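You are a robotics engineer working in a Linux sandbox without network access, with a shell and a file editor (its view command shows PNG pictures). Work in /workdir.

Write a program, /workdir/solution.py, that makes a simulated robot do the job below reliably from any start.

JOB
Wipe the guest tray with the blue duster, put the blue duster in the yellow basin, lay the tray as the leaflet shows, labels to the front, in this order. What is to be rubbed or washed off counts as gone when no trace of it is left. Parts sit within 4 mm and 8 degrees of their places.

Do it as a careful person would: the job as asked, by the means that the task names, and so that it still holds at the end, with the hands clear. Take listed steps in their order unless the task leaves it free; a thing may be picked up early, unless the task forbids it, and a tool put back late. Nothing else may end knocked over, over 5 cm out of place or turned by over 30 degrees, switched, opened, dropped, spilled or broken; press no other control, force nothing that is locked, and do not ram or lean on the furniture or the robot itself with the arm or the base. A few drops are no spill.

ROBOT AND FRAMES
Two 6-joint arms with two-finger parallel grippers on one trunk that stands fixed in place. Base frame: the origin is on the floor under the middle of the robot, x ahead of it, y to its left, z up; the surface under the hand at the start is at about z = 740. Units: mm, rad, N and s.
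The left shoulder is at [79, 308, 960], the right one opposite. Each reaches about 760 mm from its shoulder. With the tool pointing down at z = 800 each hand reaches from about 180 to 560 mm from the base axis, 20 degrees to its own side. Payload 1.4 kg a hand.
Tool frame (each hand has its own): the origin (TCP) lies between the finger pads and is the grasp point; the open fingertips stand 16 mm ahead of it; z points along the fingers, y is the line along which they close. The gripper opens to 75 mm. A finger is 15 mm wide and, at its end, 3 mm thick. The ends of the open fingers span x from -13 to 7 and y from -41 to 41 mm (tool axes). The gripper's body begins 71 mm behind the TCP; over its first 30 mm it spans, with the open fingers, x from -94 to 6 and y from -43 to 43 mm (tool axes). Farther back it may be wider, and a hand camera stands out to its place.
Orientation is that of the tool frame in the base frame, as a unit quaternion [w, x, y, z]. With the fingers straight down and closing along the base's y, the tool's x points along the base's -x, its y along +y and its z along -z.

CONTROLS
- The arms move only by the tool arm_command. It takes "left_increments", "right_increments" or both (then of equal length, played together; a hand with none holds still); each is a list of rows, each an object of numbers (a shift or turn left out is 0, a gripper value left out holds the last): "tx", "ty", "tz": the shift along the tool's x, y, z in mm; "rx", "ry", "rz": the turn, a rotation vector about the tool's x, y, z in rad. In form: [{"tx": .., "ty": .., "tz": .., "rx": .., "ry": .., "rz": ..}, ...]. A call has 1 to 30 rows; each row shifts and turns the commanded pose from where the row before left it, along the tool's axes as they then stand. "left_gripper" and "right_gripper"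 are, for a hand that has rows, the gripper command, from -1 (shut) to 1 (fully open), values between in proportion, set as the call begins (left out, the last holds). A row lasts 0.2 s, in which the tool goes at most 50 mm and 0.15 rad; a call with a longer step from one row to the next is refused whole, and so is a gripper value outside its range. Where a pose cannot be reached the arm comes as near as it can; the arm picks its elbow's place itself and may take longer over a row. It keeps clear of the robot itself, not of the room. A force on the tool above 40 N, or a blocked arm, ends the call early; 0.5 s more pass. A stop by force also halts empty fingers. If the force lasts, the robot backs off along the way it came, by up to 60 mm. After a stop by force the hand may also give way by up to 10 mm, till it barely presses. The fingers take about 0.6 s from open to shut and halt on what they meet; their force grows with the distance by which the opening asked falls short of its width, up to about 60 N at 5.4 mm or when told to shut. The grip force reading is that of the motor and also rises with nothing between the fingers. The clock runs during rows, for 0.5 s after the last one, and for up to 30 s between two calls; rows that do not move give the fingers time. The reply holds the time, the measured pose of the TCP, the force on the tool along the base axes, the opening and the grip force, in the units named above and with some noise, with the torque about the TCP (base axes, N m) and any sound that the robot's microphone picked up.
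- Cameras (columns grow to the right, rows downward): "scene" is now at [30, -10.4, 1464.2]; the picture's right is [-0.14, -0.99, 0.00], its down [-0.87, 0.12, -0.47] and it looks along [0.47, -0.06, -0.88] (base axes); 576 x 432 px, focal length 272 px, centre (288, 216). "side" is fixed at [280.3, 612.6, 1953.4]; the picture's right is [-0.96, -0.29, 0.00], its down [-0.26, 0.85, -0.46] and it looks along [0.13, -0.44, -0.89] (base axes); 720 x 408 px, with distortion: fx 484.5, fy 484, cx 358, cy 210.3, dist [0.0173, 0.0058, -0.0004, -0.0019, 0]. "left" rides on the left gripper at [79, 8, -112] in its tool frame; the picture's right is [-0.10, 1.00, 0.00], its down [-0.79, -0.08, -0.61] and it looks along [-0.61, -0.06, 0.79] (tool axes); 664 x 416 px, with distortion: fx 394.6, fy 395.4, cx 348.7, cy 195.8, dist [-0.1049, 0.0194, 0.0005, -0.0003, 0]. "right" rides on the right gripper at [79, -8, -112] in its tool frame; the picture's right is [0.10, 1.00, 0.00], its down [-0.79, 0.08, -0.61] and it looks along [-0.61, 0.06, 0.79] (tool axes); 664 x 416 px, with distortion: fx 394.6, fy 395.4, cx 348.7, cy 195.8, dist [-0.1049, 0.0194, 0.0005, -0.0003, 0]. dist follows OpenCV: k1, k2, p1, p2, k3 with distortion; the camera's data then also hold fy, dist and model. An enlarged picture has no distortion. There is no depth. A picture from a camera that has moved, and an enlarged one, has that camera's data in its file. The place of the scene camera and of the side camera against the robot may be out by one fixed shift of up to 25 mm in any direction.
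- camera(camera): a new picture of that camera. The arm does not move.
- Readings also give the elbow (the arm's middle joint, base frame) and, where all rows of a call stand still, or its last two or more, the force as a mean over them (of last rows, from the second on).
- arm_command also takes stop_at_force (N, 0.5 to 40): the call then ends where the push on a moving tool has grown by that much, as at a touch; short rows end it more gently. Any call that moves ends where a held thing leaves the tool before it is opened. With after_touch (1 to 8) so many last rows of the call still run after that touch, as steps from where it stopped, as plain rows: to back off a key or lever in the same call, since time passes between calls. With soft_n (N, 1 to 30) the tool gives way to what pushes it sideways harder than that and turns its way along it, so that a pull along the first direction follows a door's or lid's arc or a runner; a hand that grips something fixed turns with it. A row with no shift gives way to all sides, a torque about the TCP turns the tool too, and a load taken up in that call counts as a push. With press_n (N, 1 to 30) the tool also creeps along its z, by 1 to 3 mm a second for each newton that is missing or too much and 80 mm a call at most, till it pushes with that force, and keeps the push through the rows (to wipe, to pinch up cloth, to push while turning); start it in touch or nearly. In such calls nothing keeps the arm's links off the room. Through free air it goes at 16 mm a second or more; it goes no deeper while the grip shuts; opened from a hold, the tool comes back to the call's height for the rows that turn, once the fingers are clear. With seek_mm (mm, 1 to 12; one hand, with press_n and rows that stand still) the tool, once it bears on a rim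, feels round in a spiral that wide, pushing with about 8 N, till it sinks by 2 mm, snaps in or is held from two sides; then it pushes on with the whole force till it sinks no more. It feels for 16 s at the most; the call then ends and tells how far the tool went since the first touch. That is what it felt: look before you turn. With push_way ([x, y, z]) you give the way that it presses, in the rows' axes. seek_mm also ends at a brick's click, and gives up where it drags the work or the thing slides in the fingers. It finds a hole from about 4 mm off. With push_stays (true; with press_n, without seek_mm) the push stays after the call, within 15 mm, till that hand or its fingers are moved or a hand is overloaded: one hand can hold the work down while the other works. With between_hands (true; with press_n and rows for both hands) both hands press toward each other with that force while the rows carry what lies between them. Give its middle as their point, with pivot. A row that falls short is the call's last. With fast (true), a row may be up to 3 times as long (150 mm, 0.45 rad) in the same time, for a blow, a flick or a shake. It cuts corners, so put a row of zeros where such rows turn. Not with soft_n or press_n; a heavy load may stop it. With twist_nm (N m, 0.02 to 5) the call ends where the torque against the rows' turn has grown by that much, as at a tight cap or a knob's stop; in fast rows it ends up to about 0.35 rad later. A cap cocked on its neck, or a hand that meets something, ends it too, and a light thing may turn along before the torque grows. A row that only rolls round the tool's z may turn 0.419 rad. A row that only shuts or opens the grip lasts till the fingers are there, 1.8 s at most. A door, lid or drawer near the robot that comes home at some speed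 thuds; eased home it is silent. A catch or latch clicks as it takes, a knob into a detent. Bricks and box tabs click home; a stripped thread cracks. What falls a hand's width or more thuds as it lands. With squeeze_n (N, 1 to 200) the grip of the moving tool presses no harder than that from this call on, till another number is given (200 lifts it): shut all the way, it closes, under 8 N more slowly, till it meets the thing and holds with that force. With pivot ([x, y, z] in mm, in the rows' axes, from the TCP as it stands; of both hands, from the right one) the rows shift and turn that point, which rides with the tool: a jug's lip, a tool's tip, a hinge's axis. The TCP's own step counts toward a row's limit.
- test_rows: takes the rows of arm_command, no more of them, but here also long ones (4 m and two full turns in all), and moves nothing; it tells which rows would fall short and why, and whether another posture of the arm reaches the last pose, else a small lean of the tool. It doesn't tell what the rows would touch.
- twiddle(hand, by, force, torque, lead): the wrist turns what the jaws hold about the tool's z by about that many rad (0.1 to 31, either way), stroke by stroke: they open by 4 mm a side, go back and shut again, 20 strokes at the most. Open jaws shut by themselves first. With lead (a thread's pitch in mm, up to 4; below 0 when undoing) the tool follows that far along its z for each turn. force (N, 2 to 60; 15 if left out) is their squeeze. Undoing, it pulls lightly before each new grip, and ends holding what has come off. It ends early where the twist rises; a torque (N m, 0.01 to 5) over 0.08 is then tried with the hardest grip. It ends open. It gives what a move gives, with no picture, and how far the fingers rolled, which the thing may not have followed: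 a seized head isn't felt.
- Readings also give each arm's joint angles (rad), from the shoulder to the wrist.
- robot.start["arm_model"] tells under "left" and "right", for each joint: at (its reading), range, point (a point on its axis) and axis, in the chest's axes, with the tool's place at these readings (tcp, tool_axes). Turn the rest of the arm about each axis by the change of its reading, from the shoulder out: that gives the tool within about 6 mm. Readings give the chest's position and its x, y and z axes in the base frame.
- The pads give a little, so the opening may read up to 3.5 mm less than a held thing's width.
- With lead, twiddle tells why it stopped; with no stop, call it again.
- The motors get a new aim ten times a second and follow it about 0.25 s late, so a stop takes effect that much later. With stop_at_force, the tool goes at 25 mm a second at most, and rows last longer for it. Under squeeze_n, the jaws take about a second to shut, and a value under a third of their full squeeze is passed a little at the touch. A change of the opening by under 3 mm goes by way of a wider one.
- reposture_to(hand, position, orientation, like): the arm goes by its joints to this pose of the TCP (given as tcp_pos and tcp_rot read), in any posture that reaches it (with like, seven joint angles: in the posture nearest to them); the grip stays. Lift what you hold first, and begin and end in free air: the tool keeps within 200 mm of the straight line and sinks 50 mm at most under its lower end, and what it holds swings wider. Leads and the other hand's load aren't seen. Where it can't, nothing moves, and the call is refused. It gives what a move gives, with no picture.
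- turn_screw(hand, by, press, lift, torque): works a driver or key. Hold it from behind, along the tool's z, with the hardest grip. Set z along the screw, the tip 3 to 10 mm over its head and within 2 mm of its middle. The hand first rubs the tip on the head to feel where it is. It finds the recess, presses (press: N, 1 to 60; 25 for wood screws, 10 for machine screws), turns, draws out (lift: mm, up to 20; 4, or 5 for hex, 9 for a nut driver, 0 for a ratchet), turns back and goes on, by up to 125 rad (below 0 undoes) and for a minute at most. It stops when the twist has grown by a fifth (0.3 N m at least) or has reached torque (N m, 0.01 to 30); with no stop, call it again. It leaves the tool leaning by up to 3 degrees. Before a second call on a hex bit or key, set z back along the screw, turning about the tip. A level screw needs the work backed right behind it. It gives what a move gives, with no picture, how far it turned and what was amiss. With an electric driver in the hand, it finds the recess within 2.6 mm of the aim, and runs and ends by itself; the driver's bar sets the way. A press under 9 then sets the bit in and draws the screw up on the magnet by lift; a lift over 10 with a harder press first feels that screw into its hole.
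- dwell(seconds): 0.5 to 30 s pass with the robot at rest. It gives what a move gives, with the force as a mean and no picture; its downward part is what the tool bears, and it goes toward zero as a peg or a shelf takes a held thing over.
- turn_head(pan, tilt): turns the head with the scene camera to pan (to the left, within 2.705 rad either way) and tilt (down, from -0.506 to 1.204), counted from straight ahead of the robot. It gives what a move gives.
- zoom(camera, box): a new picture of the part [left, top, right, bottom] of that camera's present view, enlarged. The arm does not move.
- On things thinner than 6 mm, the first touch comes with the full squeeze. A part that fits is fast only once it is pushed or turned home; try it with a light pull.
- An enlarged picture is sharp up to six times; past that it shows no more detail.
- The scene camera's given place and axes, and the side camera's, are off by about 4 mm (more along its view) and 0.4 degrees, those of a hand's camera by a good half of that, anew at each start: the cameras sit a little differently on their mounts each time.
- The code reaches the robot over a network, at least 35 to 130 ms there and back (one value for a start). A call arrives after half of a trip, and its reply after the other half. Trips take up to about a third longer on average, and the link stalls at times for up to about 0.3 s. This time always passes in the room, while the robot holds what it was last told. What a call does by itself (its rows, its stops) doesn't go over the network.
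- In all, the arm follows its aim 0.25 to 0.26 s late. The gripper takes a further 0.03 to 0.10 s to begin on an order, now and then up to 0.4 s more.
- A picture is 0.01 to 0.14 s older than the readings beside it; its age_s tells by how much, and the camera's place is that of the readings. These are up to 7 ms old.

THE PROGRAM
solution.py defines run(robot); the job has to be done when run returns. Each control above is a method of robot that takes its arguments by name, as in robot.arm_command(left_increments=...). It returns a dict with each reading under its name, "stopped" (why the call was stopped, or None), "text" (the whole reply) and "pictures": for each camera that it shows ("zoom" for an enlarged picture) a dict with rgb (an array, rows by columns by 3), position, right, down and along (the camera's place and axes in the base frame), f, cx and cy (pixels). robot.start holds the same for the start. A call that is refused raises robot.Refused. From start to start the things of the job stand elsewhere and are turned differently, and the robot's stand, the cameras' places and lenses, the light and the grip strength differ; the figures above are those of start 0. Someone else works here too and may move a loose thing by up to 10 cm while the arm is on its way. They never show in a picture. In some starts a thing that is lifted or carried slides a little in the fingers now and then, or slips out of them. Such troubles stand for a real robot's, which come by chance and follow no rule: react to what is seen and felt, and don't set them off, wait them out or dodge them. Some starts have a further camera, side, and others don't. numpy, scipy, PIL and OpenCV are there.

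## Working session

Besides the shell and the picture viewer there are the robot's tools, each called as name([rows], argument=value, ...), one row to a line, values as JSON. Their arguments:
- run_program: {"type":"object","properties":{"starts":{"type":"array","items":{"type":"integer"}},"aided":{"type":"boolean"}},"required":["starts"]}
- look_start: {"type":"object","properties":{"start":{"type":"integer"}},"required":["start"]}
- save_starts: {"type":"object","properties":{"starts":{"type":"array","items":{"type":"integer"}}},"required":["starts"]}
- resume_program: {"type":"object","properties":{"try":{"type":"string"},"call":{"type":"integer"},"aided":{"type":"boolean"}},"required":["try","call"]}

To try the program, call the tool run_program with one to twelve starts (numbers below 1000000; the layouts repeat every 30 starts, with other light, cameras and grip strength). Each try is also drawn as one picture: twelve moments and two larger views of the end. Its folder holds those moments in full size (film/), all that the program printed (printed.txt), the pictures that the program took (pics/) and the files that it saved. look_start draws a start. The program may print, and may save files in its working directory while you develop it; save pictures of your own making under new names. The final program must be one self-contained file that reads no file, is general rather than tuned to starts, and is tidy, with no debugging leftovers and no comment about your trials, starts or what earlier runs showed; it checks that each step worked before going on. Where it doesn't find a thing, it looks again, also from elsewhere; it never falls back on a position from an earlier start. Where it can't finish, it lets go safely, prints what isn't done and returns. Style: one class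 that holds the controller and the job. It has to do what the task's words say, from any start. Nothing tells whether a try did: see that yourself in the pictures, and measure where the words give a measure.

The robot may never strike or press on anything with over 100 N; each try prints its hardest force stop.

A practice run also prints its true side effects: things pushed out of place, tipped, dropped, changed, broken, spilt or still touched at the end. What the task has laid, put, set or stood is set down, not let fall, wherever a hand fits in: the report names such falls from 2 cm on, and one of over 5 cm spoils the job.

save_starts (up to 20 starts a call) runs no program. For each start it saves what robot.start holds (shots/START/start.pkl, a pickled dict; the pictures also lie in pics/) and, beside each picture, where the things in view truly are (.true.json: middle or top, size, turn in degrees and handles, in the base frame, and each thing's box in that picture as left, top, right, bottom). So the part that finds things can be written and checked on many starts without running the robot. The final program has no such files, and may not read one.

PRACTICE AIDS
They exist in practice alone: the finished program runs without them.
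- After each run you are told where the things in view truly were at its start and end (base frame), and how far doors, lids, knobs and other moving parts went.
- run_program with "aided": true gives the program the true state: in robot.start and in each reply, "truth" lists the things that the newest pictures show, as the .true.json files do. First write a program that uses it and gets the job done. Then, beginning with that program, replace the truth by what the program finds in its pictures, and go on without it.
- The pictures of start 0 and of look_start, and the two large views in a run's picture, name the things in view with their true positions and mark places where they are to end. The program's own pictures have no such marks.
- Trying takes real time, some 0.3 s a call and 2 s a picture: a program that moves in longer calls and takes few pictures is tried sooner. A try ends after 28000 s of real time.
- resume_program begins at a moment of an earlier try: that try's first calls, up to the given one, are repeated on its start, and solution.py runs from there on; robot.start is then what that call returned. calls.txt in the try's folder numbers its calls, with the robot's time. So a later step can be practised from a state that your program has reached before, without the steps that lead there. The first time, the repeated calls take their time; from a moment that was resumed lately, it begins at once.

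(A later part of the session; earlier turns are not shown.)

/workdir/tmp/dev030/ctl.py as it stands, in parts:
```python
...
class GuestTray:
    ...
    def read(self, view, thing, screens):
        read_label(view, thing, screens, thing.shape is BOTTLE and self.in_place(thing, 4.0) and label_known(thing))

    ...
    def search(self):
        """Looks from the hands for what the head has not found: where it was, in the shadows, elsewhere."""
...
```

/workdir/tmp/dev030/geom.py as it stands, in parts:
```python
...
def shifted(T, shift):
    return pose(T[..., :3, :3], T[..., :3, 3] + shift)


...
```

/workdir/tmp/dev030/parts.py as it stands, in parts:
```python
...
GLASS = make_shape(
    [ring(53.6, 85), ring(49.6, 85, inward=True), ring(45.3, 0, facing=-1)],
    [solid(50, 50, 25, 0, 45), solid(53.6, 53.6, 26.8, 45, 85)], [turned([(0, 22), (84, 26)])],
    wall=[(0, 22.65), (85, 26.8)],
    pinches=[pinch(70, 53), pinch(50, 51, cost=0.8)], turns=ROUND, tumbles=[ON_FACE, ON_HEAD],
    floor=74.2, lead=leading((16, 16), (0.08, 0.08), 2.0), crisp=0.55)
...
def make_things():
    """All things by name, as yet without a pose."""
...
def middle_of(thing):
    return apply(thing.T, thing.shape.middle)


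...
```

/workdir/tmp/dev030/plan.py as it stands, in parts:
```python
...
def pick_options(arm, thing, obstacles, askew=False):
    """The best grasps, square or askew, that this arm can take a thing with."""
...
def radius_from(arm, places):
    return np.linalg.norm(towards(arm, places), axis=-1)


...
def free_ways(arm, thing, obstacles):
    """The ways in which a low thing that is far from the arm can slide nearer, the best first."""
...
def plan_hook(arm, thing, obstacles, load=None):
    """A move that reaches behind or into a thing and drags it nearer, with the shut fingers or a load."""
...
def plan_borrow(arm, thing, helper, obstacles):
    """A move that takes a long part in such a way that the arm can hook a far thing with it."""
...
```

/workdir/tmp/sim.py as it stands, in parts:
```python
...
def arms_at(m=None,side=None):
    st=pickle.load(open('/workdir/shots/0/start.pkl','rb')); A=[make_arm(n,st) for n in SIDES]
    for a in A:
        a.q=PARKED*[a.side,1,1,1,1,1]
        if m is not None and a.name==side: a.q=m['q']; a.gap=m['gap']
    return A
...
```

```bash
cd /workdir; sed -n 29,70p dev/plan.py; sed -n 299,308p dev/plan.py; sed -n '/^GLASS/,/^COVER/p' dev/parts.py; cat > tmp/p136.py <<'E'
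from sim import *
import time
W=make_things()
for k,T in pickle.load(open('/workdir/tmp/w136.pkl','rb')).items(): W[k].T=T
A=arms_at(); arm=A[1]; g=W['front glass']
def obst(*but): return [t for t in W.values() if t.T is not None and not any(t is b for b in but)]
print('radius',radius_from(arm,middle_of(g)))
for askew in (0,1): print('picks',len(pick_options(arm,g,obst(g),askew).costs))
print('ways',free_ways(arm,g,obst(g)) if not hasattr(free_ways(arm,g,obst(g)),'__next__') else list(free_ways(arm,g,obst(g))))
print('hook',plan_hook(arm,g,obst(g)))
for h in W.values():
    if h.holder and h.shape.height>70 and h.shape is not GLASS:
        t=time.time(); p=pick_options(arm,h,obst(h)); b=plan_borrow(arm,g,h,obst(g,h))
        print(h.name,len(p.costs),b is not None,'%.1f s'%(time.time()-t))
        ok=[k for k in range(0,len(p.costs),3) if plan_hook(arm,g,obst(g,h),Record(shape=h.shape,grip=p.grips[k],width=p.widths[k]))]
        print('   all:',len(ok),[ (round(p.costs[k],1),p.grips[k][:3,3].round()) for k in ok[:4]])
T0=g.T
for d in range(0,60,8):
    g.T=shifted(T0,[-d,0,0]); print(d,[len(pick_options(arm,g,obst(g),a).costs) for a in (0,1)],plan_hook(arm,g,obst(g)) is not None,[plan_borrow(arm,g,W[n],obst(g,W[n])) is not None for n in ('body lotion','dental kit','shower cap')])
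E
./py ../tmp/p136.py
```

```text
def grasps(thing):
    """Ways to take a thing: poses of the tool, widths between the pads, and costs."""
    tools, widths, costs = [], [], []
    for place in thing.shape.pinches:
        R = place.ways[:, None] @ ry(np.radians(np.arange(0, 360, 5)))
        poses = thing.T @ pose(R, place.points[:, None] - R @ PAD).reshape(-1, 4, 4)
        tools.append(poses[(poses[:, 2, 2] < -0.42) & (np.abs(poses[:, 2, 1]) < (0.75 if leans(thing.T) else 0.12))])
        widths += [place.width] * len(tools[-1])
        costs += list(place.cost + 2 * np.abs(tools[-1][:, 2, 1]))
    return np.vstack(tools), np.array(widths), np.array(costs)


def strained(arm, tools, widths, costs):
    """Grasps near these that are askew, and their poses once the thing has yielded to the fingers."""
    rng = np.random.default_rng(0)
    nearer = shifted(tools, 0.16 * towards(arm, tools[:, :3, 3]))
    promise = (tools[:, 2, 2] < -0.5) * (joint_room(readings_for(arm, nearer)) > 0) + 1e-3
    chosen = rng.choice(len(tools), 40000, p=promise / promise.sum())
    pitch, yaw, skew, high, aside = rng.uniform(-1, 1, (5, len(chosen)))
    tools, yaw, skew, high, aside = tools[chosen], 0.45 * yaw ** 3, 0.5 * skew ** 5, 8 * high ** 2, 6 * aside ** 3
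    places = apply(tools, PAD) + high[:, None] * UP + aside[:, None] * tools[:, :3, 0]
    square = tools[:, :3, :3] @ ry(0.045 * pitch)
    askew = rz(yaw) @ Rotation.from_rotvec(np.cross(tools[:, :3, 1], UP) * skew[:, None]).as_matrix() @ square
    costs = costs[chosen] + 1 + 6 * np.abs(yaw) + 10 * np.abs(skew) + high / 6 + np.abs(aside) / 4
    return pose(askew, places - askew @ PAD), pose(square, places - square @ PAD), widths[chosen], costs


def balk_costs(arm, tools):
    """What it costs that the arm has failed to get to poses like these, or to the same higher up."""
    return sum(2.5 * np.exp(-((tools - T)[:, :2, 3] ** 2).sum(1) / 40 ** 2
                            - ((tools - T)[:, :3, :3] ** 2).sum((1, 2)) / 0.42 ** 2) for T in arm.balked)


def reach_costs(arm, tools, rise, least=0.02):
    """How awkward these poses are for the arm, which also has to get that far above them."""
    room = np.minimum(*(joint_room(readings_for(arm, shifted(tools, z * UP))) for z in (0, rise)))
    tilt = np.arccos(np.clip(-tools[:, 2, 2], -1, 1))
    balked = balk_costs(arm, tools)
    costs = 1.5 * tilt ** 2 + 1.5 * np.clip(1 - room / 0.25, 0, 1) ** 2 + balked
    return np.where((room > least) & (tilt < 1.17 - least) & (balked < 4), costs, np.inf)


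def free_ways(arm, thing, obstacles):
    """The ways in which a low thing that is far from the arm can slide nearer, the best first."""
    if top_of(thing.shape, thing.T) > TABLE + 42 or radius_from(arm, middle_of(thing)) < 530:
        return []
    inward = unit(towards(arm, middle_of(thing)))
    ways = [length * rz(angle) @ inward for length in (90, 50) for angle in (0, -0.4, 0.4, -0.8, 0.8)]
    skin, shares = apply(thing.T, thing.shape.skin[:, :3]) + 3 * UP, np.linspace(0.15, 1, 6)[:, None, None]
    return [way for way in ways if clearance(skin + shares * way, 0.0, obstacles).min() > 8]


GLASS = make_shape(
    [ring(53.6, 85), ring(49.6, 85, inward=True), ring(45.3, 0, facing=-1)],
    [solid(50, 50, 25, 0, 45), solid(53.6, 53.6, 26.8, 45, 85)], [turned([(0, 22), (84, 26)])],
    wall=[(0, 22.65), (85, 26.8)],
    pinches=[pinch(70, 53), pinch(50, 51, cost=0.8)], turns=ROUND, tumbles=[ON_FACE, ON_HEAD],
    floor=74.2, lead=leading((16, 16), (0.08, 0.08), 2.0), crisp=0.55)
COVER = make_shape(
radius 696.8526201581928
picks 0
picks 0
ways []
hook None
vanity kit 11 False 0.0 s
   all: 0 []
shower cap 23 False 0.1 s
   all: 0 []
dental kit 8 False 0.0 s
   all: 0 []
conditioner 105 False 0.2 s
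   all: 0 []
shower gel 142 False 0.3 s
   all: 0 []
shampoo 44 False 0.2 s
   all: 0 []
body lotion 167 False 0.3 s
   all: 0 []
0 [0, 0] False [False, False, False]
8 [0, 0] False [False, False, False]
16 [0, 15] False [False, False, False]
24 [0, 14] False [False, False, False]
32 [0, 50] False [False, False, False]
40 [0, 144] False [False, False, False]
48 [0, 174] False [False, False, False]
56 [0, 249] False [False, False, False]
```

```bash
cd /workdir; sed -i 's/top_of(thing.shape, thing.T) > TABLE + 42/top_of(thing.shape, thing.T) > TABLE + 58/' dev/plan.py; sed -i 's/range(0,60,8)/range(-40,100,10)/' tmp/p136.py; ./py ../tmp/p136.py; sed -n '/^def pinch/,/^def make_shape/p' dev/*.py; sed -n '/^BOTTLE/,/^GLASS/p' dev/parts.py
```

```text
radius 696.8526201581928
picks 0
picks 0
ways [array([-78.18,  44.58,   0.  ]), array([-54.65,  71.51,   0.  ]), array([-69.88, -56.72,   0.  ]), array([-49.65,   5.9 ,   0.  ]), array([-43.44,  24.77,   0.  ]), array([-48.03, -13.9 ,   0.  ]), array([-30.36,  39.73,   0.  ]), array([-38.82, -31.51,   0.  ])]
hook None
vanity kit 11 True 0.1 s
   all: 2 [(np.float64(1.2), array([29.,  0., 53.])), (np.float64(1.5), array([39.,  0., 58.]))]
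shower cap 23 True 0.1 s
   all: 6 [(np.float64(2.0), array([29.,  0., 53.])), (np.float64(3.7), array([39.,  0., 58.])), (np.float64(0.8), array([24.,  0., 67.])), (np.float64(5.1), array([29.,  0., 53.]))]
dental kit 8 True 0.1 s
   all: 1 [(np.float64(5.3), array([58.,  0., 59.]))]
conditioner 105 True 0.2 s
   all: 22 [(np.float64(1.1), array([21., -0., 60.])), (np.float64(0.7), array([30.,  0., 55.])), (np.float64(0.8), array([34.,  0., 52.])), (np.float64(0.3), array([21.,  0., 60.]))]
shower gel 142 True 0.3 s
   all: 39 [(np.float64(1.1), array([21.,  0., 60.])), (np.float64(0.7), array([30., -0., 55.])), (np.float64(0.2), array([16., -0., 62.])), (np.float64(6.2), array([34.,  0., 52.]))]
shampoo 44 True 0.2 s
   all: 12 [(np.float64(7.7), array([34.,  0., 52.])), (np.float64(7.9), array([34.,  0., 52.])), (np.float64(2.9), array([55., -0., 77.])), (np.float64(5.5), array([66., -0., 66.]))]
body lotion 167 True 0.2 s
   all: 43 [(np.float64(0.7), array([12.,  0., 63.])), (np.float64(0.0), array([-3.,  0., 65.])), (np.float64(0.7), array([-18.,   0.,  63.])), (np.float64(0.9), array([-13.,   0.,  64.]))]
-40 [0, 0] False [True, False, False]
-30 [0, 0] False [True, False, False]
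-20 [0, 0] False [True, False, False]
-10 [0, 0] False [True, False, True]
0 [0, 0] False [True, True, True]
10 [0, 0] False [True, True, True]
20 [0, 12] True [True, True, True]
30 [0, 36] True [True, True, True]
40 [0, 144] True [True, True, True]
50 [0, 182] True [True, True, True]
60 [0, 290] True [True, True, True]
70 [0, 234] True [True, True, True]
80 [0, 226] False [False, False, False]
90 [0, 203] False [False, False, False]
def pinch(z, width, axis=None, cost=0.0, along=(0,), across=(0,)):
    """Places for the pads, which close along the thing's x (0), its y (1), its z (2), or any diameter."""
    ways = (rx(np.array([0.5, 1.5]) * np.pi) if axis == 2
            else rz(np.pi * (np.arange(24) / 12 if axis is None else np.array([0.5, 1.5]) - axis / 2)))
    return [Record(ways=ways, points=ways @ [x, y, 0] + z * UP, width=width, cost=cost + abs(x) / 40)
            for x in along for y in across]


def leading(corner, lean, play, over=False):
    """A thing goes into, or over, its place leaning towards one corner, with that much play there."""
    way = np.sign(corner) if corner[0] != corner[1] else unit(np.array(corner))
    return Record(corner=np.r_[corner, 0], lean=np.r_[lean, 0], way=np.r_[-way if over else way, 0], play=play)


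def tub(length, width, corner, height, wall, top, bottom, floor, taper=0.0, **options):
    inner = max(corner - wall / 2, 0)
    edges = [brim(length, width, corner, height, 1, top), brim(length - taper, width - taper, corner, 0, -1, bottom),
             brim(length - 2 * wall, width - 2 * wall, inner, height, 1, top, inward=True)]
    solids = [solid(length, width, corner, 0, height, wall), solid(length, width, corner, 0, floor)]
    x, y = length / 2, width / 2
    sides = np.array([[(corner / 2 - x, x - corner / 2), (y - wall, y)],
                      [(x - wall, x), (corner / 2 - y, y - corner / 2)]])
    walls = [box(*(sign * spans), (bottom / 2, height - top / 2)) for sign in (-1, 1) for spans in sides]
    return make_shape(edges, solids, walls, floor=floor, **options)


def holder(width, height, holes, webs):
    pinches = [pinch(height / 2, width, 1, along=(0, -30, 30, -55, 55)), pinch(height / 2, height, 2, along=webs)]
    return make_shape(block(192, width, height) + holes, [solid(192, width, 0, 0, height)],
                      [slab(192, width, height)], pinches=pinches, tumbles=[ON_FACE, ON_SIDE, ON_HEAD],
                      floor=5.0, squeeze=35.0, crisp=0.7)


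def carton(height):
    pinches = [pinch(z, width, axis, cost + extra) for width, axis, cost in ((22, 1, 0), (45, 0, 0.4))
               for z, extra in ((height - 20, 0), (height - 10, 0.3), (height - 35, 0.6))]
    face = Record(frame=pose(ON_FACE, (0, -11, height - 25)), half=np.array([17.0, 17.0]),
                  boxes=[(-14.5, 14.5, 3.0, 8.0), (-6.5, 6.5, -8.7, -3.2)])
    return make_shape(block(45, 22, height), [solid(45, 22, 0, 0, height)], [slab(45, 22, height)],
                      pinches=pinches, tumbles=[ON_FACE, ON_SIDE, ON_HEAD], squeeze=15.0, face=face,
                      lead=leading((22.5, 11), (0.12, 0.17), 1.0))


def leaflet():
    lean = pose(rx(-0.533), (0, 0, 8))
    rim = brim(424, 294, 0, 0, rounding=0.0, step=8.0)
    board = lean @ pose(rx(np.pi / 2), (0, 0, 147))
    edges = np.c_[apply(board, rim[:, :3]), (rim[:, 3:12].reshape(-1, 3, 3) @ board[:3, :3].T).reshape(-1, 9),
                  rim[:, 12:]]
    solids = [solid(424, 294, 0, -6, 0, frame=board), solid(424, 150, 0, 0, 6, frame=flat(0, 75, 0))]
    screen = convex(apply(board, box((-212, 212), (-147, 147), (-4, 0)).points))
    shape = make_shape([edges], solids, [screen], turns=ONE_WAY)
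    shape.rests = [np.eye(4)]
    return shape


TRAY = tub(354, 258, 3, 20, 8.1, 2.4, 3.9, 4.0, crisp=0.7)
BASIN = tub(190.4, 170.4, 20.8, 27.9, 3, 1, 9.8, 4.0, crisp=0.7,
            tinted=lambda points: np.abs(points[:, :2]).max(1) > 70)
DISH = tub(85.2, 57.2, 10.5, 18, 3.5, 0.5, 6.0, 4.0, 3.0, crisp=0.55, dark=True, tumbles=[ON_FACE, ON_SIDE, ON_HEAD],
           pinches=[pinch(10, 58, 1, along=(0, -15, 15, -26, 26)), pinch(15, 4, 0, 2.0, (0, -10, 10), (-41, 41)),
                    pinch(15, 4, 1, 2.0, (0, -22, 22), (-27, 27))])
LEAFLET = leaflet()
STAND = holder(52, 24, [ring(37, 24, inward=True, x=x) for x in (-69, -23, 23, 69)], (0, -46, 46))
RACK = holder(40, 30, [brim(47, 24, 0, 30, inward=True, x=x) for x in (-60, 0, 60)], (-30, 30))
TALL_CARTON, SHORT_CARTON = carton(100), carton(75)
BOTTLE = make_shape(
    [ring(23.6, 95, rounding=0.9, step=3), ring(23.6, 81.5, facing=-1, step=3), ring(35, 70.4),
     ring(35, 0, facing=-1, rounding=3.7)],
    [solid(35, 35, 17.5, 0, 74), solid(23.6, 23.6, 11.8, 74, 95)],
    [turned([(1, 17), (70.4, 17), (80.5, 11)]), turned([(81.5, 11.5), (94.5, 11.5)])],
    wall=[(3, 17.5), (70.4, 17.5)], turns=ROUND, tumbles=[ON_FACE],
    lead=leading((10, 10), (0.13, 0.13), 1.0),
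    pinches=[pinch(57, 35), pinch(89.5, 23.6, cost=0.6), pinch(45, 35, cost=0.6)],
    tinted=lambda points: (np.abs(points[:, 2] - 43) > 16) & (np.hypot(points[:, 0], points[:, 1]) > 13))
SOAP = make_shape(
    block(58, 38, 22, 4.5) + [brim(56, 15, 0, 22, inward=True)], [solid(58, 38, 4.5, 0, 22)],
    [convex(np.r_[slab(52, 32, 22).points, slab(58, 38, 16).points + [0, 0, 3]])],
    pinches=[pinch(z, width, axis, (z - 14) / 10, along) for z in (14, 17.5)
             for width, axis, along in ((58, 0, (0, -8, 8)), (38, 1, (0, -16, 16)))],
    tumbles=[ON_FACE, ON_SIDE, ON_HEAD], crisp=0.7,
    tinted=lambda points: (np.abs(points[:, 1]) > 8) | (points[:, 2] < 20),
    face=Record(frame=flat(0, 0, 22), half=np.array([25.0, 5.5]),
                boxes=[(-22.5, -16.6, -2.2, 4), (-16, -2.4, -2.2, 2.7), (-2, 1, -2.2, 3.6), (3.3, 7.7, -2.2, 4),
                       (8, 22.7, -2.2, 2.7), (17.7, 20.2, -3.8, -2.2)]))
COASTER = make_shape(
    [ring(60, 16, rounding=1.9), ring(60, 0, facing=-1, rounding=3.2),
     ring(51.9, 16, inward=True, rounding=0.8)], [solid(60, 60, 30, 0, 16, 5), solid(60, 60, 30, 0, 4)],
    wall=[(3, 30), (14, 30)],
    pinches=[pinch(8.5, 60), pinch(14, 60, cost=2.0), pinch(15, 6, None, 3.5, across=(-27, 27))],
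    turns=ROUND, tumbles=[ON_HEAD, ON_FACE], floor=4.0, crisp=0.7)
GLASS = make_shape(
    [ring(53.6, 85), ring(49.6, 85, inward=True), ring(45.3, 0, facing=-1)],
    [solid(50, 50, 25, 0, 45), solid(53.6, 53.6, 26.8, 45, 85)], [turned([(0, 22), (84, 26)])],
    wall=[(0, 22.65), (85, 26.8)],
    pinches=[pinch(70, 53), pinch(50, 51, cost=0.8)], turns=ROUND, tumbles=[ON_FACE, ON_HEAD],
    floor=74.2, lead=leading((16, 16), (0.08, 0.08), 2.0), crisp=0.55)
COVER = make_shape(
    [ring(58.7, 15.8, rounding=1.0), ring(58.7, 0, facing=-1)], [solid(58.7, 58.7, 29.35, 0, 15.8)],
    [turned([(0, 29), (15.5, 29)])], wall=[(0, 29.35), (15, 29.35)], pinches=[pinch(8.5, 58.7)],
    turns=ROUND, tumbles=[ON_HEAD, ON_FACE], squeeze=9.0, lead=leading((20, 20), (0.14, 0.14), 1.2, over=True))
DUSTER = make_shape([np.zeros((0, 14))], [solid(100, 100, 10, 0, 18)], [slab(104, 104, 18)],
                    pinches=[pinch(11, 31, 0), pinch(11, 31, 1)], turns=4, squeeze=200.0)
PLATE = Record(T=np.eye(4), shape=Record(
    solids=[solid(260, 850, 0, 600, 892, frame=flat(32, 0, 0))], middle=np.array([32.0, 0, 830]),
    radius=460.0, screens=[box((-98, 162), (-425, 425), (830, 892))], halo=8.0))

# Logarithms of red and of blue over green and of green itself, against the table; the last's spread.
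COLOURS = {
    "table": (0.0, 0.0, -0.05, 0.22), "tray": (-0.01, 0.02, 0.58, 0.15), "white": (0.05, -0.055, 0.42, 0.3),
    "teak": (0.39, -0.5, -0.6, 0.55), "yellow": (0.21, -0.95, 0.0, 0.35), "green": (-0.46, -0.09, -0.1, 0.45),
    "pink": (0.28, -0.03, 0.0, 0.35), "sky": (-0.28, 0.28, -0.3, 0.4), "blue": (-0.21, 1.04, -0.9, 0.45),
    "slate": (-0.065, -0.02, -0.3, 0.3), "glass": (-0.11, -0.03, 0.1, 0.25)}

FIXTURES = [("tray", TRAY, "tray"), ("leaflet", LEAFLET, "white"), ("basin", BASIN, "yellow"),
            ("duster", DUSTER, "blue")]

# The leaflet, step by step: name, shape, colour, what it goes into, and where in that (right, back).
LAYOUT = [
    ("carton rack", RACK, "teak", "tray", (-58, 85)),
    ("bottle stand", STAND, "teak", "tray", (-58, 2)),
    ("soap dish", DISH, "slate", "tray", (-58, -75)),
    ("back coaster", COASTER, "teak", "tray", (118.5, 50)),
    ("front coaster", COASTER, "teak", "tray", (118.5, -45)),
    ("vanity kit", SHORT_CARTON, "white", "carton rack", (0, 0)),
    ("shower cap", SHORT_CARTON, "sky", "carton rack", (60, 0)),
    ("dental kit", TALL_CARTON, "green", "carton rack", (-60, 0)),
    ("conditioner", BOTTLE, "white", "bottle stand", (-23, 0)),
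    ("shower gel", BOTTLE, "green", "bottle stand", (23, 0)),
    ("shampoo", BOTTLE, "yellow", "bottle stand", (-69, 0)),
    ("body lotion", BOTTLE, "pink", "bottle stand", (69, 0)),
    ("soap", SOAP, "white", "soap dish", (0, 0)),
    ("back glass", GLASS, "glass", "back coaster", (0, 0)),
    ("front glass", GLASS, "glass", "front coaster", (0, 0)),
    ("back cover", COVER, "white", "back glass", (0, 0)),
    ("front cover", COVER, "white", "front glass", (0, 0))]
LAYOUT_STEPS = (5, 8, 12, 15, 17)


def make_things():
    """All things by name, as yet without a pose."""
    things = {}
    for name, shape, colour, *place in FIXTURES + LAYOUT:
        things[name] = Record(name=name, shape=shape, colour=colour, T=None, doubt=2.5,
                              tries=0, allowance=0.0, alarms=0, searches=0, lost_at=[], missed_at=[],
                              holder=things[place[0]] if place else None, spot=place[1] if place else None)
        forget(things[name])
    return things


def middle_of(thing):
    return apply(thing.T, thing.shape.middle)


def lowest(shape, T):
    return apply(T, shape.skin[:, :3])[..., 2].min(-1)


def top_of(shape, T):
    return apply(T, shape.skin[:, :3])[:, 2].max()


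def upright(T):
    return T[2, 2] > 0.95


def leans(T):
    return np.abs(T[2, :3]).max() < 0.9995


def base_of(part):
    """The part on the floor of the tray that is to carry a part, or else the part itself."""
    return base_of(part.holder) if part.holder.holder else part


def seat_in(thing, T):
    """Where the leaflet wants a thing whose holder stands at T, the latter turned to the front."""
    return T @ flat(*thing.spot, thing.holder.shape.floor)


def due_pose(thing):
    """The place that the leaflet gives to a thing, by the tray."""
    return seat_in(thing, due_pose(thing.holder)) if thing.holder else thing.T


def home_pose(thing):
    """The same by its holder, as that stands."""
    holder = thing.holder
    front = heading(due_pose(holder))
    turn = 0.0 if holder.shape.turns == ROUND else wrap(heading(holder.T) - front, np.pi)
    return seat_in(thing, flat(*holder.T[:3, 3], front + turn))


# ---------------------------------------------------------------- planning

PAD = np.array([-3.0, 0.0, 8.0])
LENS_AXIS = np.array([-0.61, 0.0, 0.79])
PARKED = np.array([2.35, 0.3, 1.6, 1.24, 0.0, 0.0])
TUCKED = np.array([1.9, -0.1, 1.8, 1.44, 0.0, 0.0])
CLEAR_HEIGHT = TABLE + 125
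REGRASP_COST = 3.0

# The way of a thing's leading corner into a close-fitting place: how far it is short of its side of
# the place, the share of the play that it takes up there, its depth, and the share of the lean.
ENTRY = ((5, 0, -5, 1), (3, 0, 0, 1), (0, 0.8, 4.5, 1), (0, 0.8, 9, 0.9), (0, 0.8, 13, 0.4), (0, 0, 17, 0))


def clearance(points, radii, obstacles):
    """The least gap between each set of spheres and the obstacles, up to 40 mm."""
    gaps = np.full(points.shape[:-1], 40.0)
    radii = np.broadcast_to(radii, gaps.shape)
    for thing in obstacles:
        offset = points - middle_of(thing)
        near = np.einsum("...i,...i", offset, offset) < (thing.shape.radius + radii + 40) ** 2
        for body in thing.shape.solids if near.any() else ():
            gaps[near] = np.minimum(gaps[near], distance(points[near], body, thing.T) - radii[near])
    return gaps.min(-1)


def grasps(thing):
    """Ways to take a thing: poses of the tool, widths between the pads, and costs."""
    tools, widths, costs = [], [], []
    for place in thing.shape.pinches:
        R = place.ways[:, None] @ ry(np.radians(np.arange(0, 360, 5)))
        poses = thing.T @ pose(R, place.points[:, None] - R @ PAD).reshape(-1, 4, 4)
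        tools.append(poses[(poses[:, 2, 2] < -0.42) & (np.abs(poses[:, 2, 1]) < (0.75 if leans(thing.T) else 0.12))])
        widths += [place.width] * len(tools[-1])
        costs += list(place.cost + 2 * np.abs(tools[-1][:, 2, 1]))
    return np.vstack(tools), np.array(widths), np.array(costs)


def strained(arm, tools, widths, costs):
    """Grasps near these that are askew, and their poses once the thing has yielded to the fingers."""
    rng = np.random.default_rng(0)
    nearer = shifted(tools, 0.16 * towards(arm, tools[:, :3, 3]))
    promise = (tools[:, 2, 2] < -0.5) * (joint_room(readings_for(arm, nearer)) > 0) + 1e-3
    chosen = rng.choice(len(tools), 40000, p=promise / promise.sum())
    pitch, yaw, skew, high, aside = rng.uniform(-1, 1, (5, len(chosen)))
    tools, yaw, skew, high, aside = tools[chosen], 0.45 * yaw ** 3, 0.5 * skew ** 5, 8 * high ** 2, 6 * aside ** 3
    places = apply(tools, PAD) + high[:, None] * UP + aside[:, None] * tools[:, :3, 0]
    square = tools[:, :3, :3] @ ry(0.045 * pitch)
< truncated lines 275-947 >
...cal = (points - view.T[:3, 3]) @ view.T[:3, :3]
    depth = np.maximum(local[..., 2], 1.0)
    return view.centre + view.f * local[..., :2] / depth[..., None], depth


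def on_level(view, pixels, z):
    """Where the rays through these pixels meet the level z."""
    pixels = np.asarray(pixels, float)
    rays = np.concatenate([(pixels - view.centre) / view.f, np.ones_like(pixels[..., :1])], -1)
    rays = rays @ view.T[:3, :3].T
    return view.T[:3, 3] + rays * ((z - view.T[2, 3]) / rays[..., 2:])


def in_frame(view, pixels, margin=2):
    size = np.array(view.rgb.shape[1::-1])
    return ((pixels > margin) & (pixels < size - 1 - margin)).all(-1)


def sample(image, pixels):
    """Interpolated image values at a two-dimensional array of pixel positions."""
    pixels = pixels.astype(np.float32)
    return np.concatenate([cv2.remap(image, pixels[k:k + 30000], None, cv2.INTER_LINEAR,
                                     borderMode=cv2.BORDER_REPLICATE)
                           for k in range(0, len(pixels), 30000)])


def hidden(eye, points, screen, T, margin):
    """Which points lie behind or in the convex screen (grown by the margin) that stands at T."""
    middle, rays = apply(T, screen.middle) - eye, points - eye
    near = middle @ middle - (rays @ middle) ** 2 / dot(rays, rays) < (screen.radius + 2 * abs(margin)) ** 2
    if near.any():
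        start = screen.planes[:, :3] @ apply(inv(T), eye) + screen.planes[:, 3] - margin
        rate = rays[near] @ T[:3, :3] @ screen.planes[:, :3].T
        cross = -start / np.where(np.abs(rate) < 1e-9, 1e-9, rate)
        enter = np.where(rate < 0, cross, 0).max(1)
        near[near] = enter < np.minimum(np.where(rate >= 0, cross, 1).min(1), 1)
    return near


def contour(shape, T, eye):
    """Points and tangents of the edges that a shape at T shows to an eye."""
    eye = apply(inv(T), eye)
    edges = shape.edges
    points, tangents, first, second = (edges[:, k:k + 3] for k in (0, 3, 6, 9))
    sight = unit(eye - points)
    a, b = dot(first, sight) > 0, dot(second, sight) > 0
    middle = unit(first + second)
    across = unit(np.cross(tangents, sight))
    across *= np.sign(dot(across, middle))[:, None]
    points = points + edges[:, 12:13] * np.where((a & b)[:, None], middle, across)
    shown = (a & (edges[:, 13] == 0) | b) & ~(a & b & (edges[:, 12] > 1.6))
    points, tangents = [points[shown]], [tangents[shown]]
    z, radius, slope = shape.wall.T
    cosine = (radius + slope * (eye[2] - z)) / max(np.hypot(*eye[:2]), 1e-6)
    z, radius, slope, cosine = (v[np.abs(cosine) < 0.98] for v in (z, radius, slope, cosine))
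    for side in (-1, 1):
        angle = np.arctan2(eye[1], eye[0]) + side * np.arccos(cosine)
        c, s = np.cos(angle), np.sin(angle)
        points.append(np.c_[radius * c, radius * s, z])
        tangents.append(unit(np.c_[slope * c, slope * s, np.ones_like(z)]))
    points, tangents = np.vstack(points), np.vstack(tangents)
    for screen in shape.screens:
        shown = ~hidden(eye, points, screen, np.eye(4), -0.6)
        points, tangents = points[shown], tangents[shown]
    return apply(T, points), tangents @ T[:3, :3].T


def unobstructed(eye, points, owners, things):
    """Which points no thing hides; owners holds for each point the id of the thing it lies on."""
    shown = np.ones(len(points), bool)
    for thing in things:
        for screen in thing.shape.screens:
            shown &= (owners == id(thing)) | ~hidden(eye, points, screen, thing.T, thing.shape.halo)
    return shown


def visible_edges(view, things, screens):
    """The edges that the picture should show, each with the number of its thing and its lighter side, if known."""
    eye = view.T[:3, 3]
    found = [contour(thing.shape, thing.T, eye) for thing in things]
    points, tangents = (np.vstack([f[k] for f in found]) for k in (0, 1))
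    numbers = np.repeat(np.arange(len(things)), [len(f[0]) for f in found])
    pixels, depth = project(view, points)
    along = project(view, points + tangents)[0] - pixels
    keep = in_frame(view, pixels) & (depth > 30) & (np.linalg.norm(along, axis=1) * depth > 0.2 * view.f)
    if keep.any():
        keep[keep] = unobstructed(eye, points[keep], np.array([id(thing) for thing in things])[numbers[keep]], screens)
    normals = unit(along[keep])[:, ::-1] * [1, -1]
    outward = (pixels - project(view, np.array([middle_of(thing) for thing in things]))[0][numbers])[keep]
    lighter = np.sign(dot(normals, outward)) * np.array([thing.shape.dark for thing in things])[numbers[keep]]
    return Record(points=points[keep], pixels=pixels[keep], depth=depth[keep], numbers=numbers[keep],
                  normals=normals, lighter=lighter)


def edge_profiles(view, edges, reach):
    """How strongly the colour steps across each edge, at offsets from -reach to reach pixels."""
    offsets = np.arange(-reach - 1, reach + 2)[None, :, None]
    line = edges.pixels[:, None] + offsets * edges.normals[:, None]
    along = edges.normals[:, None, ::-1] * [1, -1]
    before, centre, after = (sample(view.smooth, line + k * along) for k in (-1.5, 0, 1.5))
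    colour = (before + centre + after) / 3
    level = cv2.blur(colour.mean(-1), (5, 1))[:, 1:-1] + 20

    def size(step):
        grey = step.mean(-1, keepdims=True)
        return np.sqrt(grey[..., 0] ** 2 + 1.5 * ((step - grey) ** 2).sum(-1)) / level

    across, lengthwise = colour[:, 2:] - colour[:, :-2], (after - before)[:, 1:-1]
    likely = np.where(across.mean(-1) * edges.lighter[:, None] < 0, 0.4, 1.0)
    return np.maximum(size(across) - 0.5 * size(lengthwise), 0) * likely * in_frame(view, line[:, 1:-1], 1)


def edge_peaks(profiles):
    """Saturated strength of each local maximum of the profiles, and its refined offset."""
    before, here, after = profiles[:, :-2], profiles[:, 1:-1], profiles[:, 2:]
    peak = (here >= before) & (here > after)
    shift = 0.5 * (before - after) / np.minimum(before - 2 * here + after, -1e-6)
    offset = np.arange(here.shape[1]) - here.shape[1] // 2 + np.where(peak, shift, 0)
    rival = maximum_filter1d(here, 9, axis=1)
    return peak * here ** 2 / (here ** 2 + 0.05 ** 2) * np.sqrt(here / (rival + 1e-6)), offset


def edge_rates(view, edges, pivot):
    """Pixels that each edge moves across itself for a shift of, and a turn about, the pivot."""
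    R = view.T[:3, :3]
    ray = (edges.pixels - view.centre) / view.f
    slope = np.c_[edges.normals, -dot(edges.normals, ray)] * (view.f / edges.depth)[:, None] @ R.T
    return np.c_[slope, np.cross(edges.points - pivot, slope)]


def reach_of(rates):
    """Pixels by which most edges move for a step as large as expected."""
    return np.percentile(np.linalg.norm(rates, axis=1), 80) if len(rates) > 12 else 0.0


def search_step(strength, rates, rng):
    """The step, in units of its prior spread, that puts the most edges on colour steps."""
    size, middle = rates.shape[1], strength.shape[1] // 2
    if reach_of(rates) < 1.5:
        return np.zeros(size)
    rows = rng.permutation(len(rates))[:65 * size]
    strength, rates = strength[rows], rates[rows]
    extent = np.sqrt((rates ** 2).sum(1).mean())
    stiffness = rates.T @ rates / len(rates)
    steps = np.vstack([np.zeros(size), 1.2 * rng.standard_normal((40 * size ** 2, size))])
    for blur in np.geomspace(max(extent / 3, 1.5), 0.9, size + 1):
        blurred = strength.copy()
        for d in range(-int(3 * blur), int(3 * blur) + 1):
            blurred = np.maximum(blurred, np.roll(strength, d, 1) * np.exp(-0.5 * (d / blur) ** 2))
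        blurred -= 0.7 * blurred.mean(1, keepdims=True)
        columns = np.clip(np.rint(steps @ rates.T).astype(int) + middle, 0, 2 * middle)
        scores = blurred[np.arange(len(rows)), columns].mean(1) - 0.024 * (steps ** 2).mean(1)
        best = steps[np.argsort(-scores)[:size ** 2]]
        jitter = np.linalg.cholesky(np.linalg.inv(stiffness / (0.4 * blur) ** 2 + 4 * np.eye(size)))
        steps = np.vstack([best, np.repeat(best, 25, 0) + rng.standard_normal((25 * len(best), size)) @ jitter.T])
    return best[0]


def refine_step(strength, offset, rates, noise, width, gone, step):
    """Improves a step, which adds to one gone before, by the colour steps next to the edges."""
    rows = np.arange(len(rates))
    for _ in range(5):
        match = strength / (1 + ((offset - (rates @ step)[:, None]) / width) ** 2) ** 2
        column = match.argmax(1)
        weight = match[rows, column] / noise / 3
        certainty = rates.T @ (rates * weight[:, None]) + np.eye(len(step))
        step = np.linalg.solve(certainty, rates.T @ (weight * offset[rows, column]) - gone)
    return step, certainty


def level_spread(thing, shift):
    """The spread of sliding and turning for a thing whose ends may be off by a shift."""
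    round_one = thing.shape.turns == ROUND and abs(thing.T[2, 2]) > 0.9
    return np.array([shift, shift, 1e-4 if round_one else shift / max(0.7 * thing.shape.radius, 40)])


def fit(view, things, screens, pivot, prior, loose=False):
    """Moves the things as one body until their edges lie on the picture's.

    The prior is the covariance of a shift of, and a turn about, the pivot. If they are loose, each
    may also slide and turn by itself as far as its doubt allows. The result holds the common step
    and what the picture tells of it (information), the share of the edges that was found (support),
    and for each thing its own pose, doubt, support and count of edges.
    """
    rng = np.random.default_rng(0)
    root = np.linalg.cholesky(prior)
    moved = [Record(shape=thing.shape, T=thing.T) for thing in things]
    others = [s for s in screens if not any(s is thing for thing in things)]
    spreads = np.array([level_spread(thing, thing.doubt) for thing in things if loose]).reshape(-1, 3)
    gone = np.zeros(6 + spreads.size)
    result = Record(step=np.zeros(6), information=np.zeros((6, 6)), support=0.0, count=0, motion=np.eye(4),
                    each=[Record(T=thing.T, doubt=np.inf, support=0.0, count=0) for thing in things])
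    for stage, scale, width in (("all", 1.0, 2.5), ("all", 0.25, 2.5), ("each", 1.0, 1.5), ("each", 0.0, 1.0)):
        edges = visible_edges(view, moved, moved + others)
        if len(edges.points) < 12:
            break
        rates = np.zeros((len(edges.points), len(gone)))
        rates[:, :6] = edge_rates(view, edges, pivot + result.step[:3]) @ root
        groups = [(edges.numbers >= 0, slice(0, 6))] if stage == "all" else []
        for k in np.unique(edges.numbers) if loose and stage == "each" else ():
            groups.append((edges.numbers == k, slice(6 + 3 * k, 9 + 3 * k)))
            rates[groups[-1]] = edge_rates(view, edges, middle_of(moved[k]))[groups[-1][0]][:, [0, 1, 5]] * spreads[k]
        extent = scale * max((reach_of(rates[group]) for group in groups), default=0.0)
        strength, offset = edge_peaks(edge_profiles(view, edges, int(min(3 * extent, 120)) + 7))
        step = np.zeros(len(gone))
        for rows, columns in groups:
            step[columns] = scale * search_step(strength[rows], scale * rates[rows, columns], rng)
        noise = 0.5 ** 2 + (0.3 * view.f / edges.depth) ** 2
        step, certainty = refine_step(strength, offset, rates, noise, width, gone, step)
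        gone += step
        found = (strength * np.exp(-(offset - (rates @ step)[:, None]) ** 2 / (4 * noise[:, None]))).max(1)
        left = np.linalg.inv(certainty)
        result.step, result.support, result.count = root @ gone[:6], found.mean(), len(found)
        result.information = np.linalg.inv(root @ left[:6, :6] @ root.T) - np.linalg.inv(prior)
        result.motion = twist(result.step, pivot)
        for k, (thing, copy, own) in enumerate(zip(things, moved, result.each)):
            if loose:
                x, y, turn = gone[6 + 3 * k:9 + 3 * k] * spreads[k]
                own.T = twist(np.array([x, y, 0, 0, 0, turn]), middle_of(thing)) @ thing.T
                own.doubt = thing.doubt * np.sqrt(np.diag(left)[6 + 3 * k:8 + 3 * k].max())
            copy.T = result.motion @ own.T
            own.count = np.count_nonzero(edges.numbers == k)
            own.support = found[edges.numbers == k].sum() / max(own.count, 1)
    return result
def draw(view,things,screens=None,s=2,crop=None,gamma=0.7,col=(255,0,0)):
    im=(255*(view.rgb/255)**gamma).astype('u1'); e=visible_edges(view,things,things if screens is None else screens)
    x0=y0=0
    if crop:
        x0,y0=np.maximum(e.pixels.min(0)-crop,0).astype(int); x1,y1=(e.pixels.max(0)+crop).astype(int); im=im[y0:y1,x0:x1]
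    im=cv2.resize(im,None,fx=s,fy=s,interpolation=cv2.INTER_CUBIC)
    for u in e.pixels:
        c=((u-[x0,y0]+0.5)*s-0.5)*16; cv2.circle(im,(int(c[0]),int(c[1])),16,col,-1,cv2.LINE_AA,4)
    return im
def sheet(I,w=1600):
    R=[];row=[]
    for i in I:
        if row and sum(x.shape[1] for x in row)+i.shape[1]>w: R.append(row);row=[]
        row.append(i)
    R.append(row); O=[]
    W=max(sum(x.shape[1] for x in r) for r in R)
    for r in R:
        h=max(x.shape[0] for x in r); o=np.zeros((h,W,3),'u1'); x0=0
        for x in r: o[:x.shape[0],x0:x0+x.shape[1]]=x; x0+=x.shape[1]
        O.append(o)
    return np.vstack(O)
BOTTLE = make_shape(
    [ring(23.6, 95, rounding=0.9, step=3), ring(23.6, 81.5, facing=-1, step=3), ring(35, 70.4),
     ring(35, 0, facing=-1, rounding=3.7)],
    [solid(35, 35, 17.5, 0, 74), solid(23.6, 23.6, 11.8, 74, 95)],
    [turned([(1, 17), (70.4, 17), (80.5, 11)]), turned([(81.5, 11.5), (94.5, 11.5)])],
    wall=[(3, 17.5), (70.4, 17.5)], turns=ROUND, tumbles=[ON_FACE],
    lead=leading((10, 10), (0.13, 0.13), 1.0),
    pinches=[pinch(57, 35), pinch(89.5, 23.6, cost=0.6), pinch(45, 35, cost=0.6)],
    tinted=lambda points: (np.abs(points[:, 2] - 43) > 16) & (np.hypot(points[:, 0], points[:, 1]) > 13))
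SOAP = make_shape(
    block(58, 38, 22, 4.5) + [brim(56, 15, 0, 22, inward=True)], [solid(58, 38, 4.5, 0, 22)],
    [convex(np.r_[slab(52, 32, 22).points, slab(58, 38, 16).points + [0, 0, 3]])],
    pinches=[pinch(z, width, axis, (z - 14) / 10, along) for z in (14, 17.5)
             for width, axis, along in ((58, 0, (0, -8, 8)), (38, 1, (0, -16, 16)))],
    tumbles=[ON_FACE, ON_SIDE, ON_HEAD], crisp=0.7,
    tinted=lambda points: (np.abs(points[:, 1]) > 8) | (points[:, 2] < 20),
    face=Record(frame=flat(0, 0, 22), half=np.array([25.0, 5.5]),
                boxes=[(-22.5, -16.6, -2.2, 4), (-16, -2.4, -2.2, 2.7), (-2, 1, -2.2, 3.6), (3.3, 7.7, -2.2, 4),
                       (8, 22.7, -2.2, 2.7), (17.7, 20.2, -3.8, -2.2)]))
COASTER = make_shape(
    [ring(60, 16, rounding=1.9), ring(60, 0, facing=-1, rounding=3.2),
     ring(51.9, 16, inward=True, rounding=0.8)], [solid(60, 60, 30, 0, 16, 5), solid(60, 60, 30, 0, 4)],
    wall=[(3, 30), (14, 30)],
    pinches=[pinch(8.5, 60), pinch(14, 60, cost=2.0), pinch(15, 6, None, 3.5, across=(-27, 27))],
    turns=ROUND, tumbles=[ON_HEAD, ON_FACE], floor=4.0, crisp=0.7)
GLASS = make_shape(
```

```bash
cd /workdir; cat tmp/nowipe.py; sed -n '/def first_survey/,/def survey/p' dev/ctl.py; sed -n 8,32p dev/ctl.py; python3 - <<'E'
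import re
s=open('/workdir/solution.py').read()
for n in ('forget','label_known','settle_label','label_guess','label_turns','loosen_label','make_arm'):
    print(re.search(r'^def %s\(.*?(?=\n\n\n)'%n,s,re.S|re.M).group(0))
E
grep -n "_limit" dev/debug.py
```

```text
GuestTray.wipe = lambda self: True
    def first_survey(self):
        """Turns the head to the table, corrects its camera by the tray, and finds everything."""
        for arm in self.arms:
            self.park(arm)
        for pan in (0.1 + 0.4 * self.robot.start["head pan, tilt"][0], 0.0, 0.35, -0.3):
            self.robot.turn_head(pan=pan, tilt=1.05)
            picture = self.robot.camera(camera="scene")["pictures"]["scene"]
            self.head = make_view(picture, given_pose(picture))
            view = self.overview()
            find_tray(view, colour_maps(view), self.tray)
            if self.tray.T is not None:
                self.head.T, self.tray.doubt = view.T, TRAY_DOUBT
                find_leaflet(view, self.leaflet)
                self.survey(view)
                outlines = [apply(thing.T, thing.shape.skin[:, :3]) for thing in self.standing(self.leaflet)]
                self.region = ConvexHull(np.vstack(outlines)[:, :2]).equations
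                self.search()
                return True
        return False

    def survey(self, view=None):

def tolerances(sideways, height, lean, turn):
    """Weights under which a miss by one of these amounts counts as one."""
    return np.diag(1 / np.array([sideways, sideways, height, lean, lean, turn]))


class GuestTray:
    """Controls the two arms and the cameras, and does the job with them."""

    def __init__(self, robot):
        self.robot = robot
        self.arms = [make_arm(name, robot.start) for name in SIDES]
        self.things = make_things()
        self.tray, self.leaflet, self.basin, self.duster = (self.things[row[0]] for row in FIXTURES)
        self.parts = [self.things[row[0]] for row in LAYOUT]
        self.head = self.region = self.wiped = None
        self.disturbed = False
        self.releases = 0

    def standing(self, *without):
        """The things whose places are known and that no hand holds."""
        without = [id(thing) for thing in (*without, *(arm.held for arm in self.arms))]
        return [thing for thing in self.things.values() if thing.T is not None and id(thing) not in without]

    def obstacles(self, *without):
def forget(thing):
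    """Gives up a thing's pose, and with it what was known of its label."""
    if thing.T is not None:
        thing.lost_at.append(middle_of(thing))
    thing.last, thing.T = thing.T, None
    thing.label = np.zeros((2, 180)) if thing.shape is BOTTLE else np.zeros((2, 2)) if thing.shape.face else None
def label_known(thing):
    return thing.label is None or label_guess(thing)[1] < (0.09 if thing.shape is BOTTLE else 0.4)
def settle_label(thing):
    """Turns the pose of a standing box upside down if its label says so."""
    if thing.shape.face and thing.label[1].max() > thing.label[0].max() + 3:
        thing.T, thing.label = thing.T @ overturned(thing.shape), thing.label[::-1].copy()
def label_guess(thing):
    """The likeliest turn of the label about the thing's z, and its spread."""
    weights = np.exp(thing.label[0] - thing.label[0].max())
    mean = weights @ np.exp(1j * label_angles(thing)) / weights.sum()
    return np.angle(mean), np.sqrt(max(2 - 2 * abs(mean), 0))
def label_turns(thing):
    """The turns from its home pose in which a thing would be as the leaflet shows, for all that is known."""
    if thing.label is not None and label_guess(thing)[1] < 1.0:
        return np.array([-label_guess(thing)[0]])
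    return np.arange(thing.shape.turns) * 2 * np.pi / thing.shape.turns
def loosen_label(thing):
    """Allows for a bottle having rolled a little between the fingers."""
    if thing.shape is BOTTLE and label_known(thing):
        thing.label[0] = -0.5 * (wrap(label_angles(thing) - label_guess(thing)[0]) / 0.075) ** 2
def make_arm(name, start):
    side, q = SIDES[name], read_joints(start, name)
    read = tool_pose(side, q)
    return Record(name=name, side=side, q=q, command=read, in_step=False, sag=SAG.copy(),
                  play=np.zeros(6), errors=FIRST_ERRORS.copy(), doubt=FIRST_DOUBT.copy(),
                  mount=inv(read) @ given_pose(start["pictures"][name]),
                  opening=FULL_OPENING, gap=FULL_OPENING, held=None, grip=None, parked=False, calibrated=False,
                  balked=[])
29:_limit = 2400
34:    global _limit
43:    _limit = 0
62:            if _limit and self.clock > _limit:
```

```bash
cd /workdir; sed -n 1,110p dev/debug.py; tail -30 dev/debug.py; sed -n '/    def park/,/^$/p' dev/ctl.py; grep -n "robot.start" solution.py
```

```text
# ---- development only
import pickle as _pickle
np.set_printoptions(precision=1, suppress=True, linewidth=200)
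_count = [0]


def keep(view, name, things=None, **extra):
    _count[0] += 1
    f = f"v{_count[0]:03d}_{name}".replace(" ", "_")
    cv2.imwrite(f + ".jpg", view.rgb[:, :, ::-1].astype(np.uint8), [cv2.IMWRITE_JPEG_QUALITY, 96])
    _pickle.dump(dict(T=view.T, f=view.f, centre=view.centre,
                      things={n: t.T for n, t in (things or {}).items()}, **extra), open(f + ".pkl", "wb"))
    return f


_trace = open("trace.txt", "w", buffering=1)


def log(*words):
    print(*words, file=_trace)


class Late(BaseException):
    pass


_limit = 2400
_work = GuestTray.work


def _new_work(self):
    global _limit
    try:
        _work(self)
    except Late:
        print("LATE")
    except Exception:
        import traceback
        print(traceback.format_exc()[-700:])
        raise
    _limit = 0


GuestTray.work = _new_work


class Traced:
    """Logs every call."""
    def __init__(self, robot, job):
        self._robot, self._job, self.start, self.Refused, self.n, self.clock = robot, job, robot.start, robot.Refused, 0, 0
        self.truth, self.scene = {}, False

    def __getattr__(self, name):
        def call(**kw):
            r = getattr(self._robot, name)(**kw)
            self.n += 1
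            if r.get("truth"):
                self.truth = {**(getattr(self, "truth", {}) if kw.get("camera") == "scene" and self.scene else {}), **{t["name"]: t for t in (r["truth"]["things"] if isinstance(r["truth"], dict) else r["truth"])}}
            self.scene = kw.get("camera") == "scene"
            if _limit and self.clock > _limit:
                raise Late()
            if "clock" in r:
                self.last, self.clock = r, r["clock"]
            if name in ("arm_command", "reposture_to"):
                arm = [a for a in self._job.arms if a.name + "_increments" in kw or kw.get("hand") == a.name][0]
                q = read_joints(r, arm.name)
                extra = [l for l in r["text"].split("\n") if not l.startswith(("left", "right", "clock", "chest", "head"))]
                opts = {k: (len(v) if k.endswith("ments") else round(v, 2) if isinstance(v, float) else v) for k, v in kw.items() if k not in ("position", "orientation")}
                log(f"  #{self.n} {r['clock']:.1f}", name[:3], *[f"{k[:7]}={v}" for k, v in opts.items()], "tcp", np.array(r[arm.name + "_tcp_pos"]).round(),
                    "lag", ((solve_joints(arm.side, arm.command) - q) * 1000).round(), "F", r[arm.name + "_force"], "gap", r[arm.name + "_finger_gap"], r["stopped"] or "", *extra)
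            return r
        return call


_init = GuestTray.__init__


def _traced_init(self, robot):
    _init(self, Traced(robot, self))


GuestTray.__init__ = _traced_init


def _fmt(v):
    if isinstance(v, Record):
        if getattr(v, "kind", "") == "hook":
            return f"<hook {v.arm.name} cost {v.cost:.1f} way {v.way.round()} q {readings_for(v.arm, v.tool).round(2)}>"
        if getattr(v, "kind", "") == "borrow":
            return f"<borrow {v.arm.name} w{v.width:.0f} tilt{np.degrees(np.arccos(np.clip(-v.tool[2, 2], -1, 1))):.0f}>"
        if hasattr(v, "kind"):
            return f"<{v.kind} {v.arm.name} cost {v.cost:.1f} w{v.width:.0f} op{v.opening:.0f}/{v.release:.0f} tilt{np.degrees(np.arccos(np.clip(-v.tool[2, 2], -1, 1))):.0f} to {v.target[:3, 3].round()}>"
        if hasattr(v, "support"):
            return f"<sup {v.support:.2f} n{v.count} {v.step[:3]} {(v.step[3:] * 1000).round()}>"
        return getattr(v, "name", "<>")
    if isinstance(v, list):
        return "[" + " ".join(_fmt(x) for x in v) + "]"
    if isinstance(v, float):
        return f"{v:.1f}"
    return "" if callable(v) or isinstance(v, np.ndarray) else str(v)


def _wrap(name, before=True):
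    old = getattr(GuestTray, name)

    def new(self, *a, **k):
        if before:
            log(f"{name}(", *[_fmt(x) for x in a], ")")
        log("   find", *[f"{t.name}:" + ("-" if t.T is None else f"{middle_of(t).round()}{'' if t.T[2, 2] > 0.9999 else ('LEANS' if leans(t.T) else 'LYING') + str((100 * t.T[:3, 2]).round())}") for t in missing])


_other = other_way_up


def other_way_up(view, thing, screens):
    r = _other(view, thing, screens)
    log("   strayed", thing.name, middle_of(thing).round(), (100 * thing.T[:3, 2]).round(), "FLIP" * bool(r))
    return r


def _new_lay(self, thing):
    _lay(self, thing)
    if thing.T is not None and self.ready(thing):
        m = inv(home_pose(thing)) @ thing.T
        log(" LAID" if self.laid(thing) else " NOT LAID", thing.name, m[:3, 3], "due", (thing.T - due_pose(thing))[:2, 3], round(np.degrees(np.abs(wrap(label_turns(thing) - heading(m))).min()), 1))


GuestTray.lay = _new_lay
_finish = GuestTray.run


def _new_finish(self):
    _finish(self)
    print(round(self.robot.clock), "s; tries", "".join(str(p.tries) for p in self.parts))
    _pickle.dump({n: (t.T, t.label) for n, t in self.things.items()}, open("end.pkl", "wb"))


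GuestTray.run = _new_finish
    def parking_way(arm):
        """Out of the head's view, with the arm drawn in while it passes the side."""
        return np.array([TUCKED - [0.6, 0, 0, 0, 0, 0], TUCKED, PARKED]) * [arm.side, 1, 1, 1, 1, 1]

    def park(self, arm):
        """Takes an empty hand aside. What the other arm does may change the command that it holds there."""
        for _ in range(3):
            if not arm.parked and not arm.held:
                if not arm.in_step:
                    self.rise(arm)
                way = self.parking_way(arm)
                up, over, down = route(arm, arm.q, way[0], self.obstacles())
                arm.parked = self.follow(arm, [up, np.vstack([over, down, way])], 210.0)
                arm.in_step = False

2068:        self.arms = [make_arm(name, robot.start) for name in SIDES]
2229:        rows, columns = self.robot.start["pictures"][arm.name]["rgb"].shape[:2]
2328:        for pan in (0.1 + 0.4 * self.robot.start["head pan, tilt"][0], 0.0, 0.35, -0.3):
```

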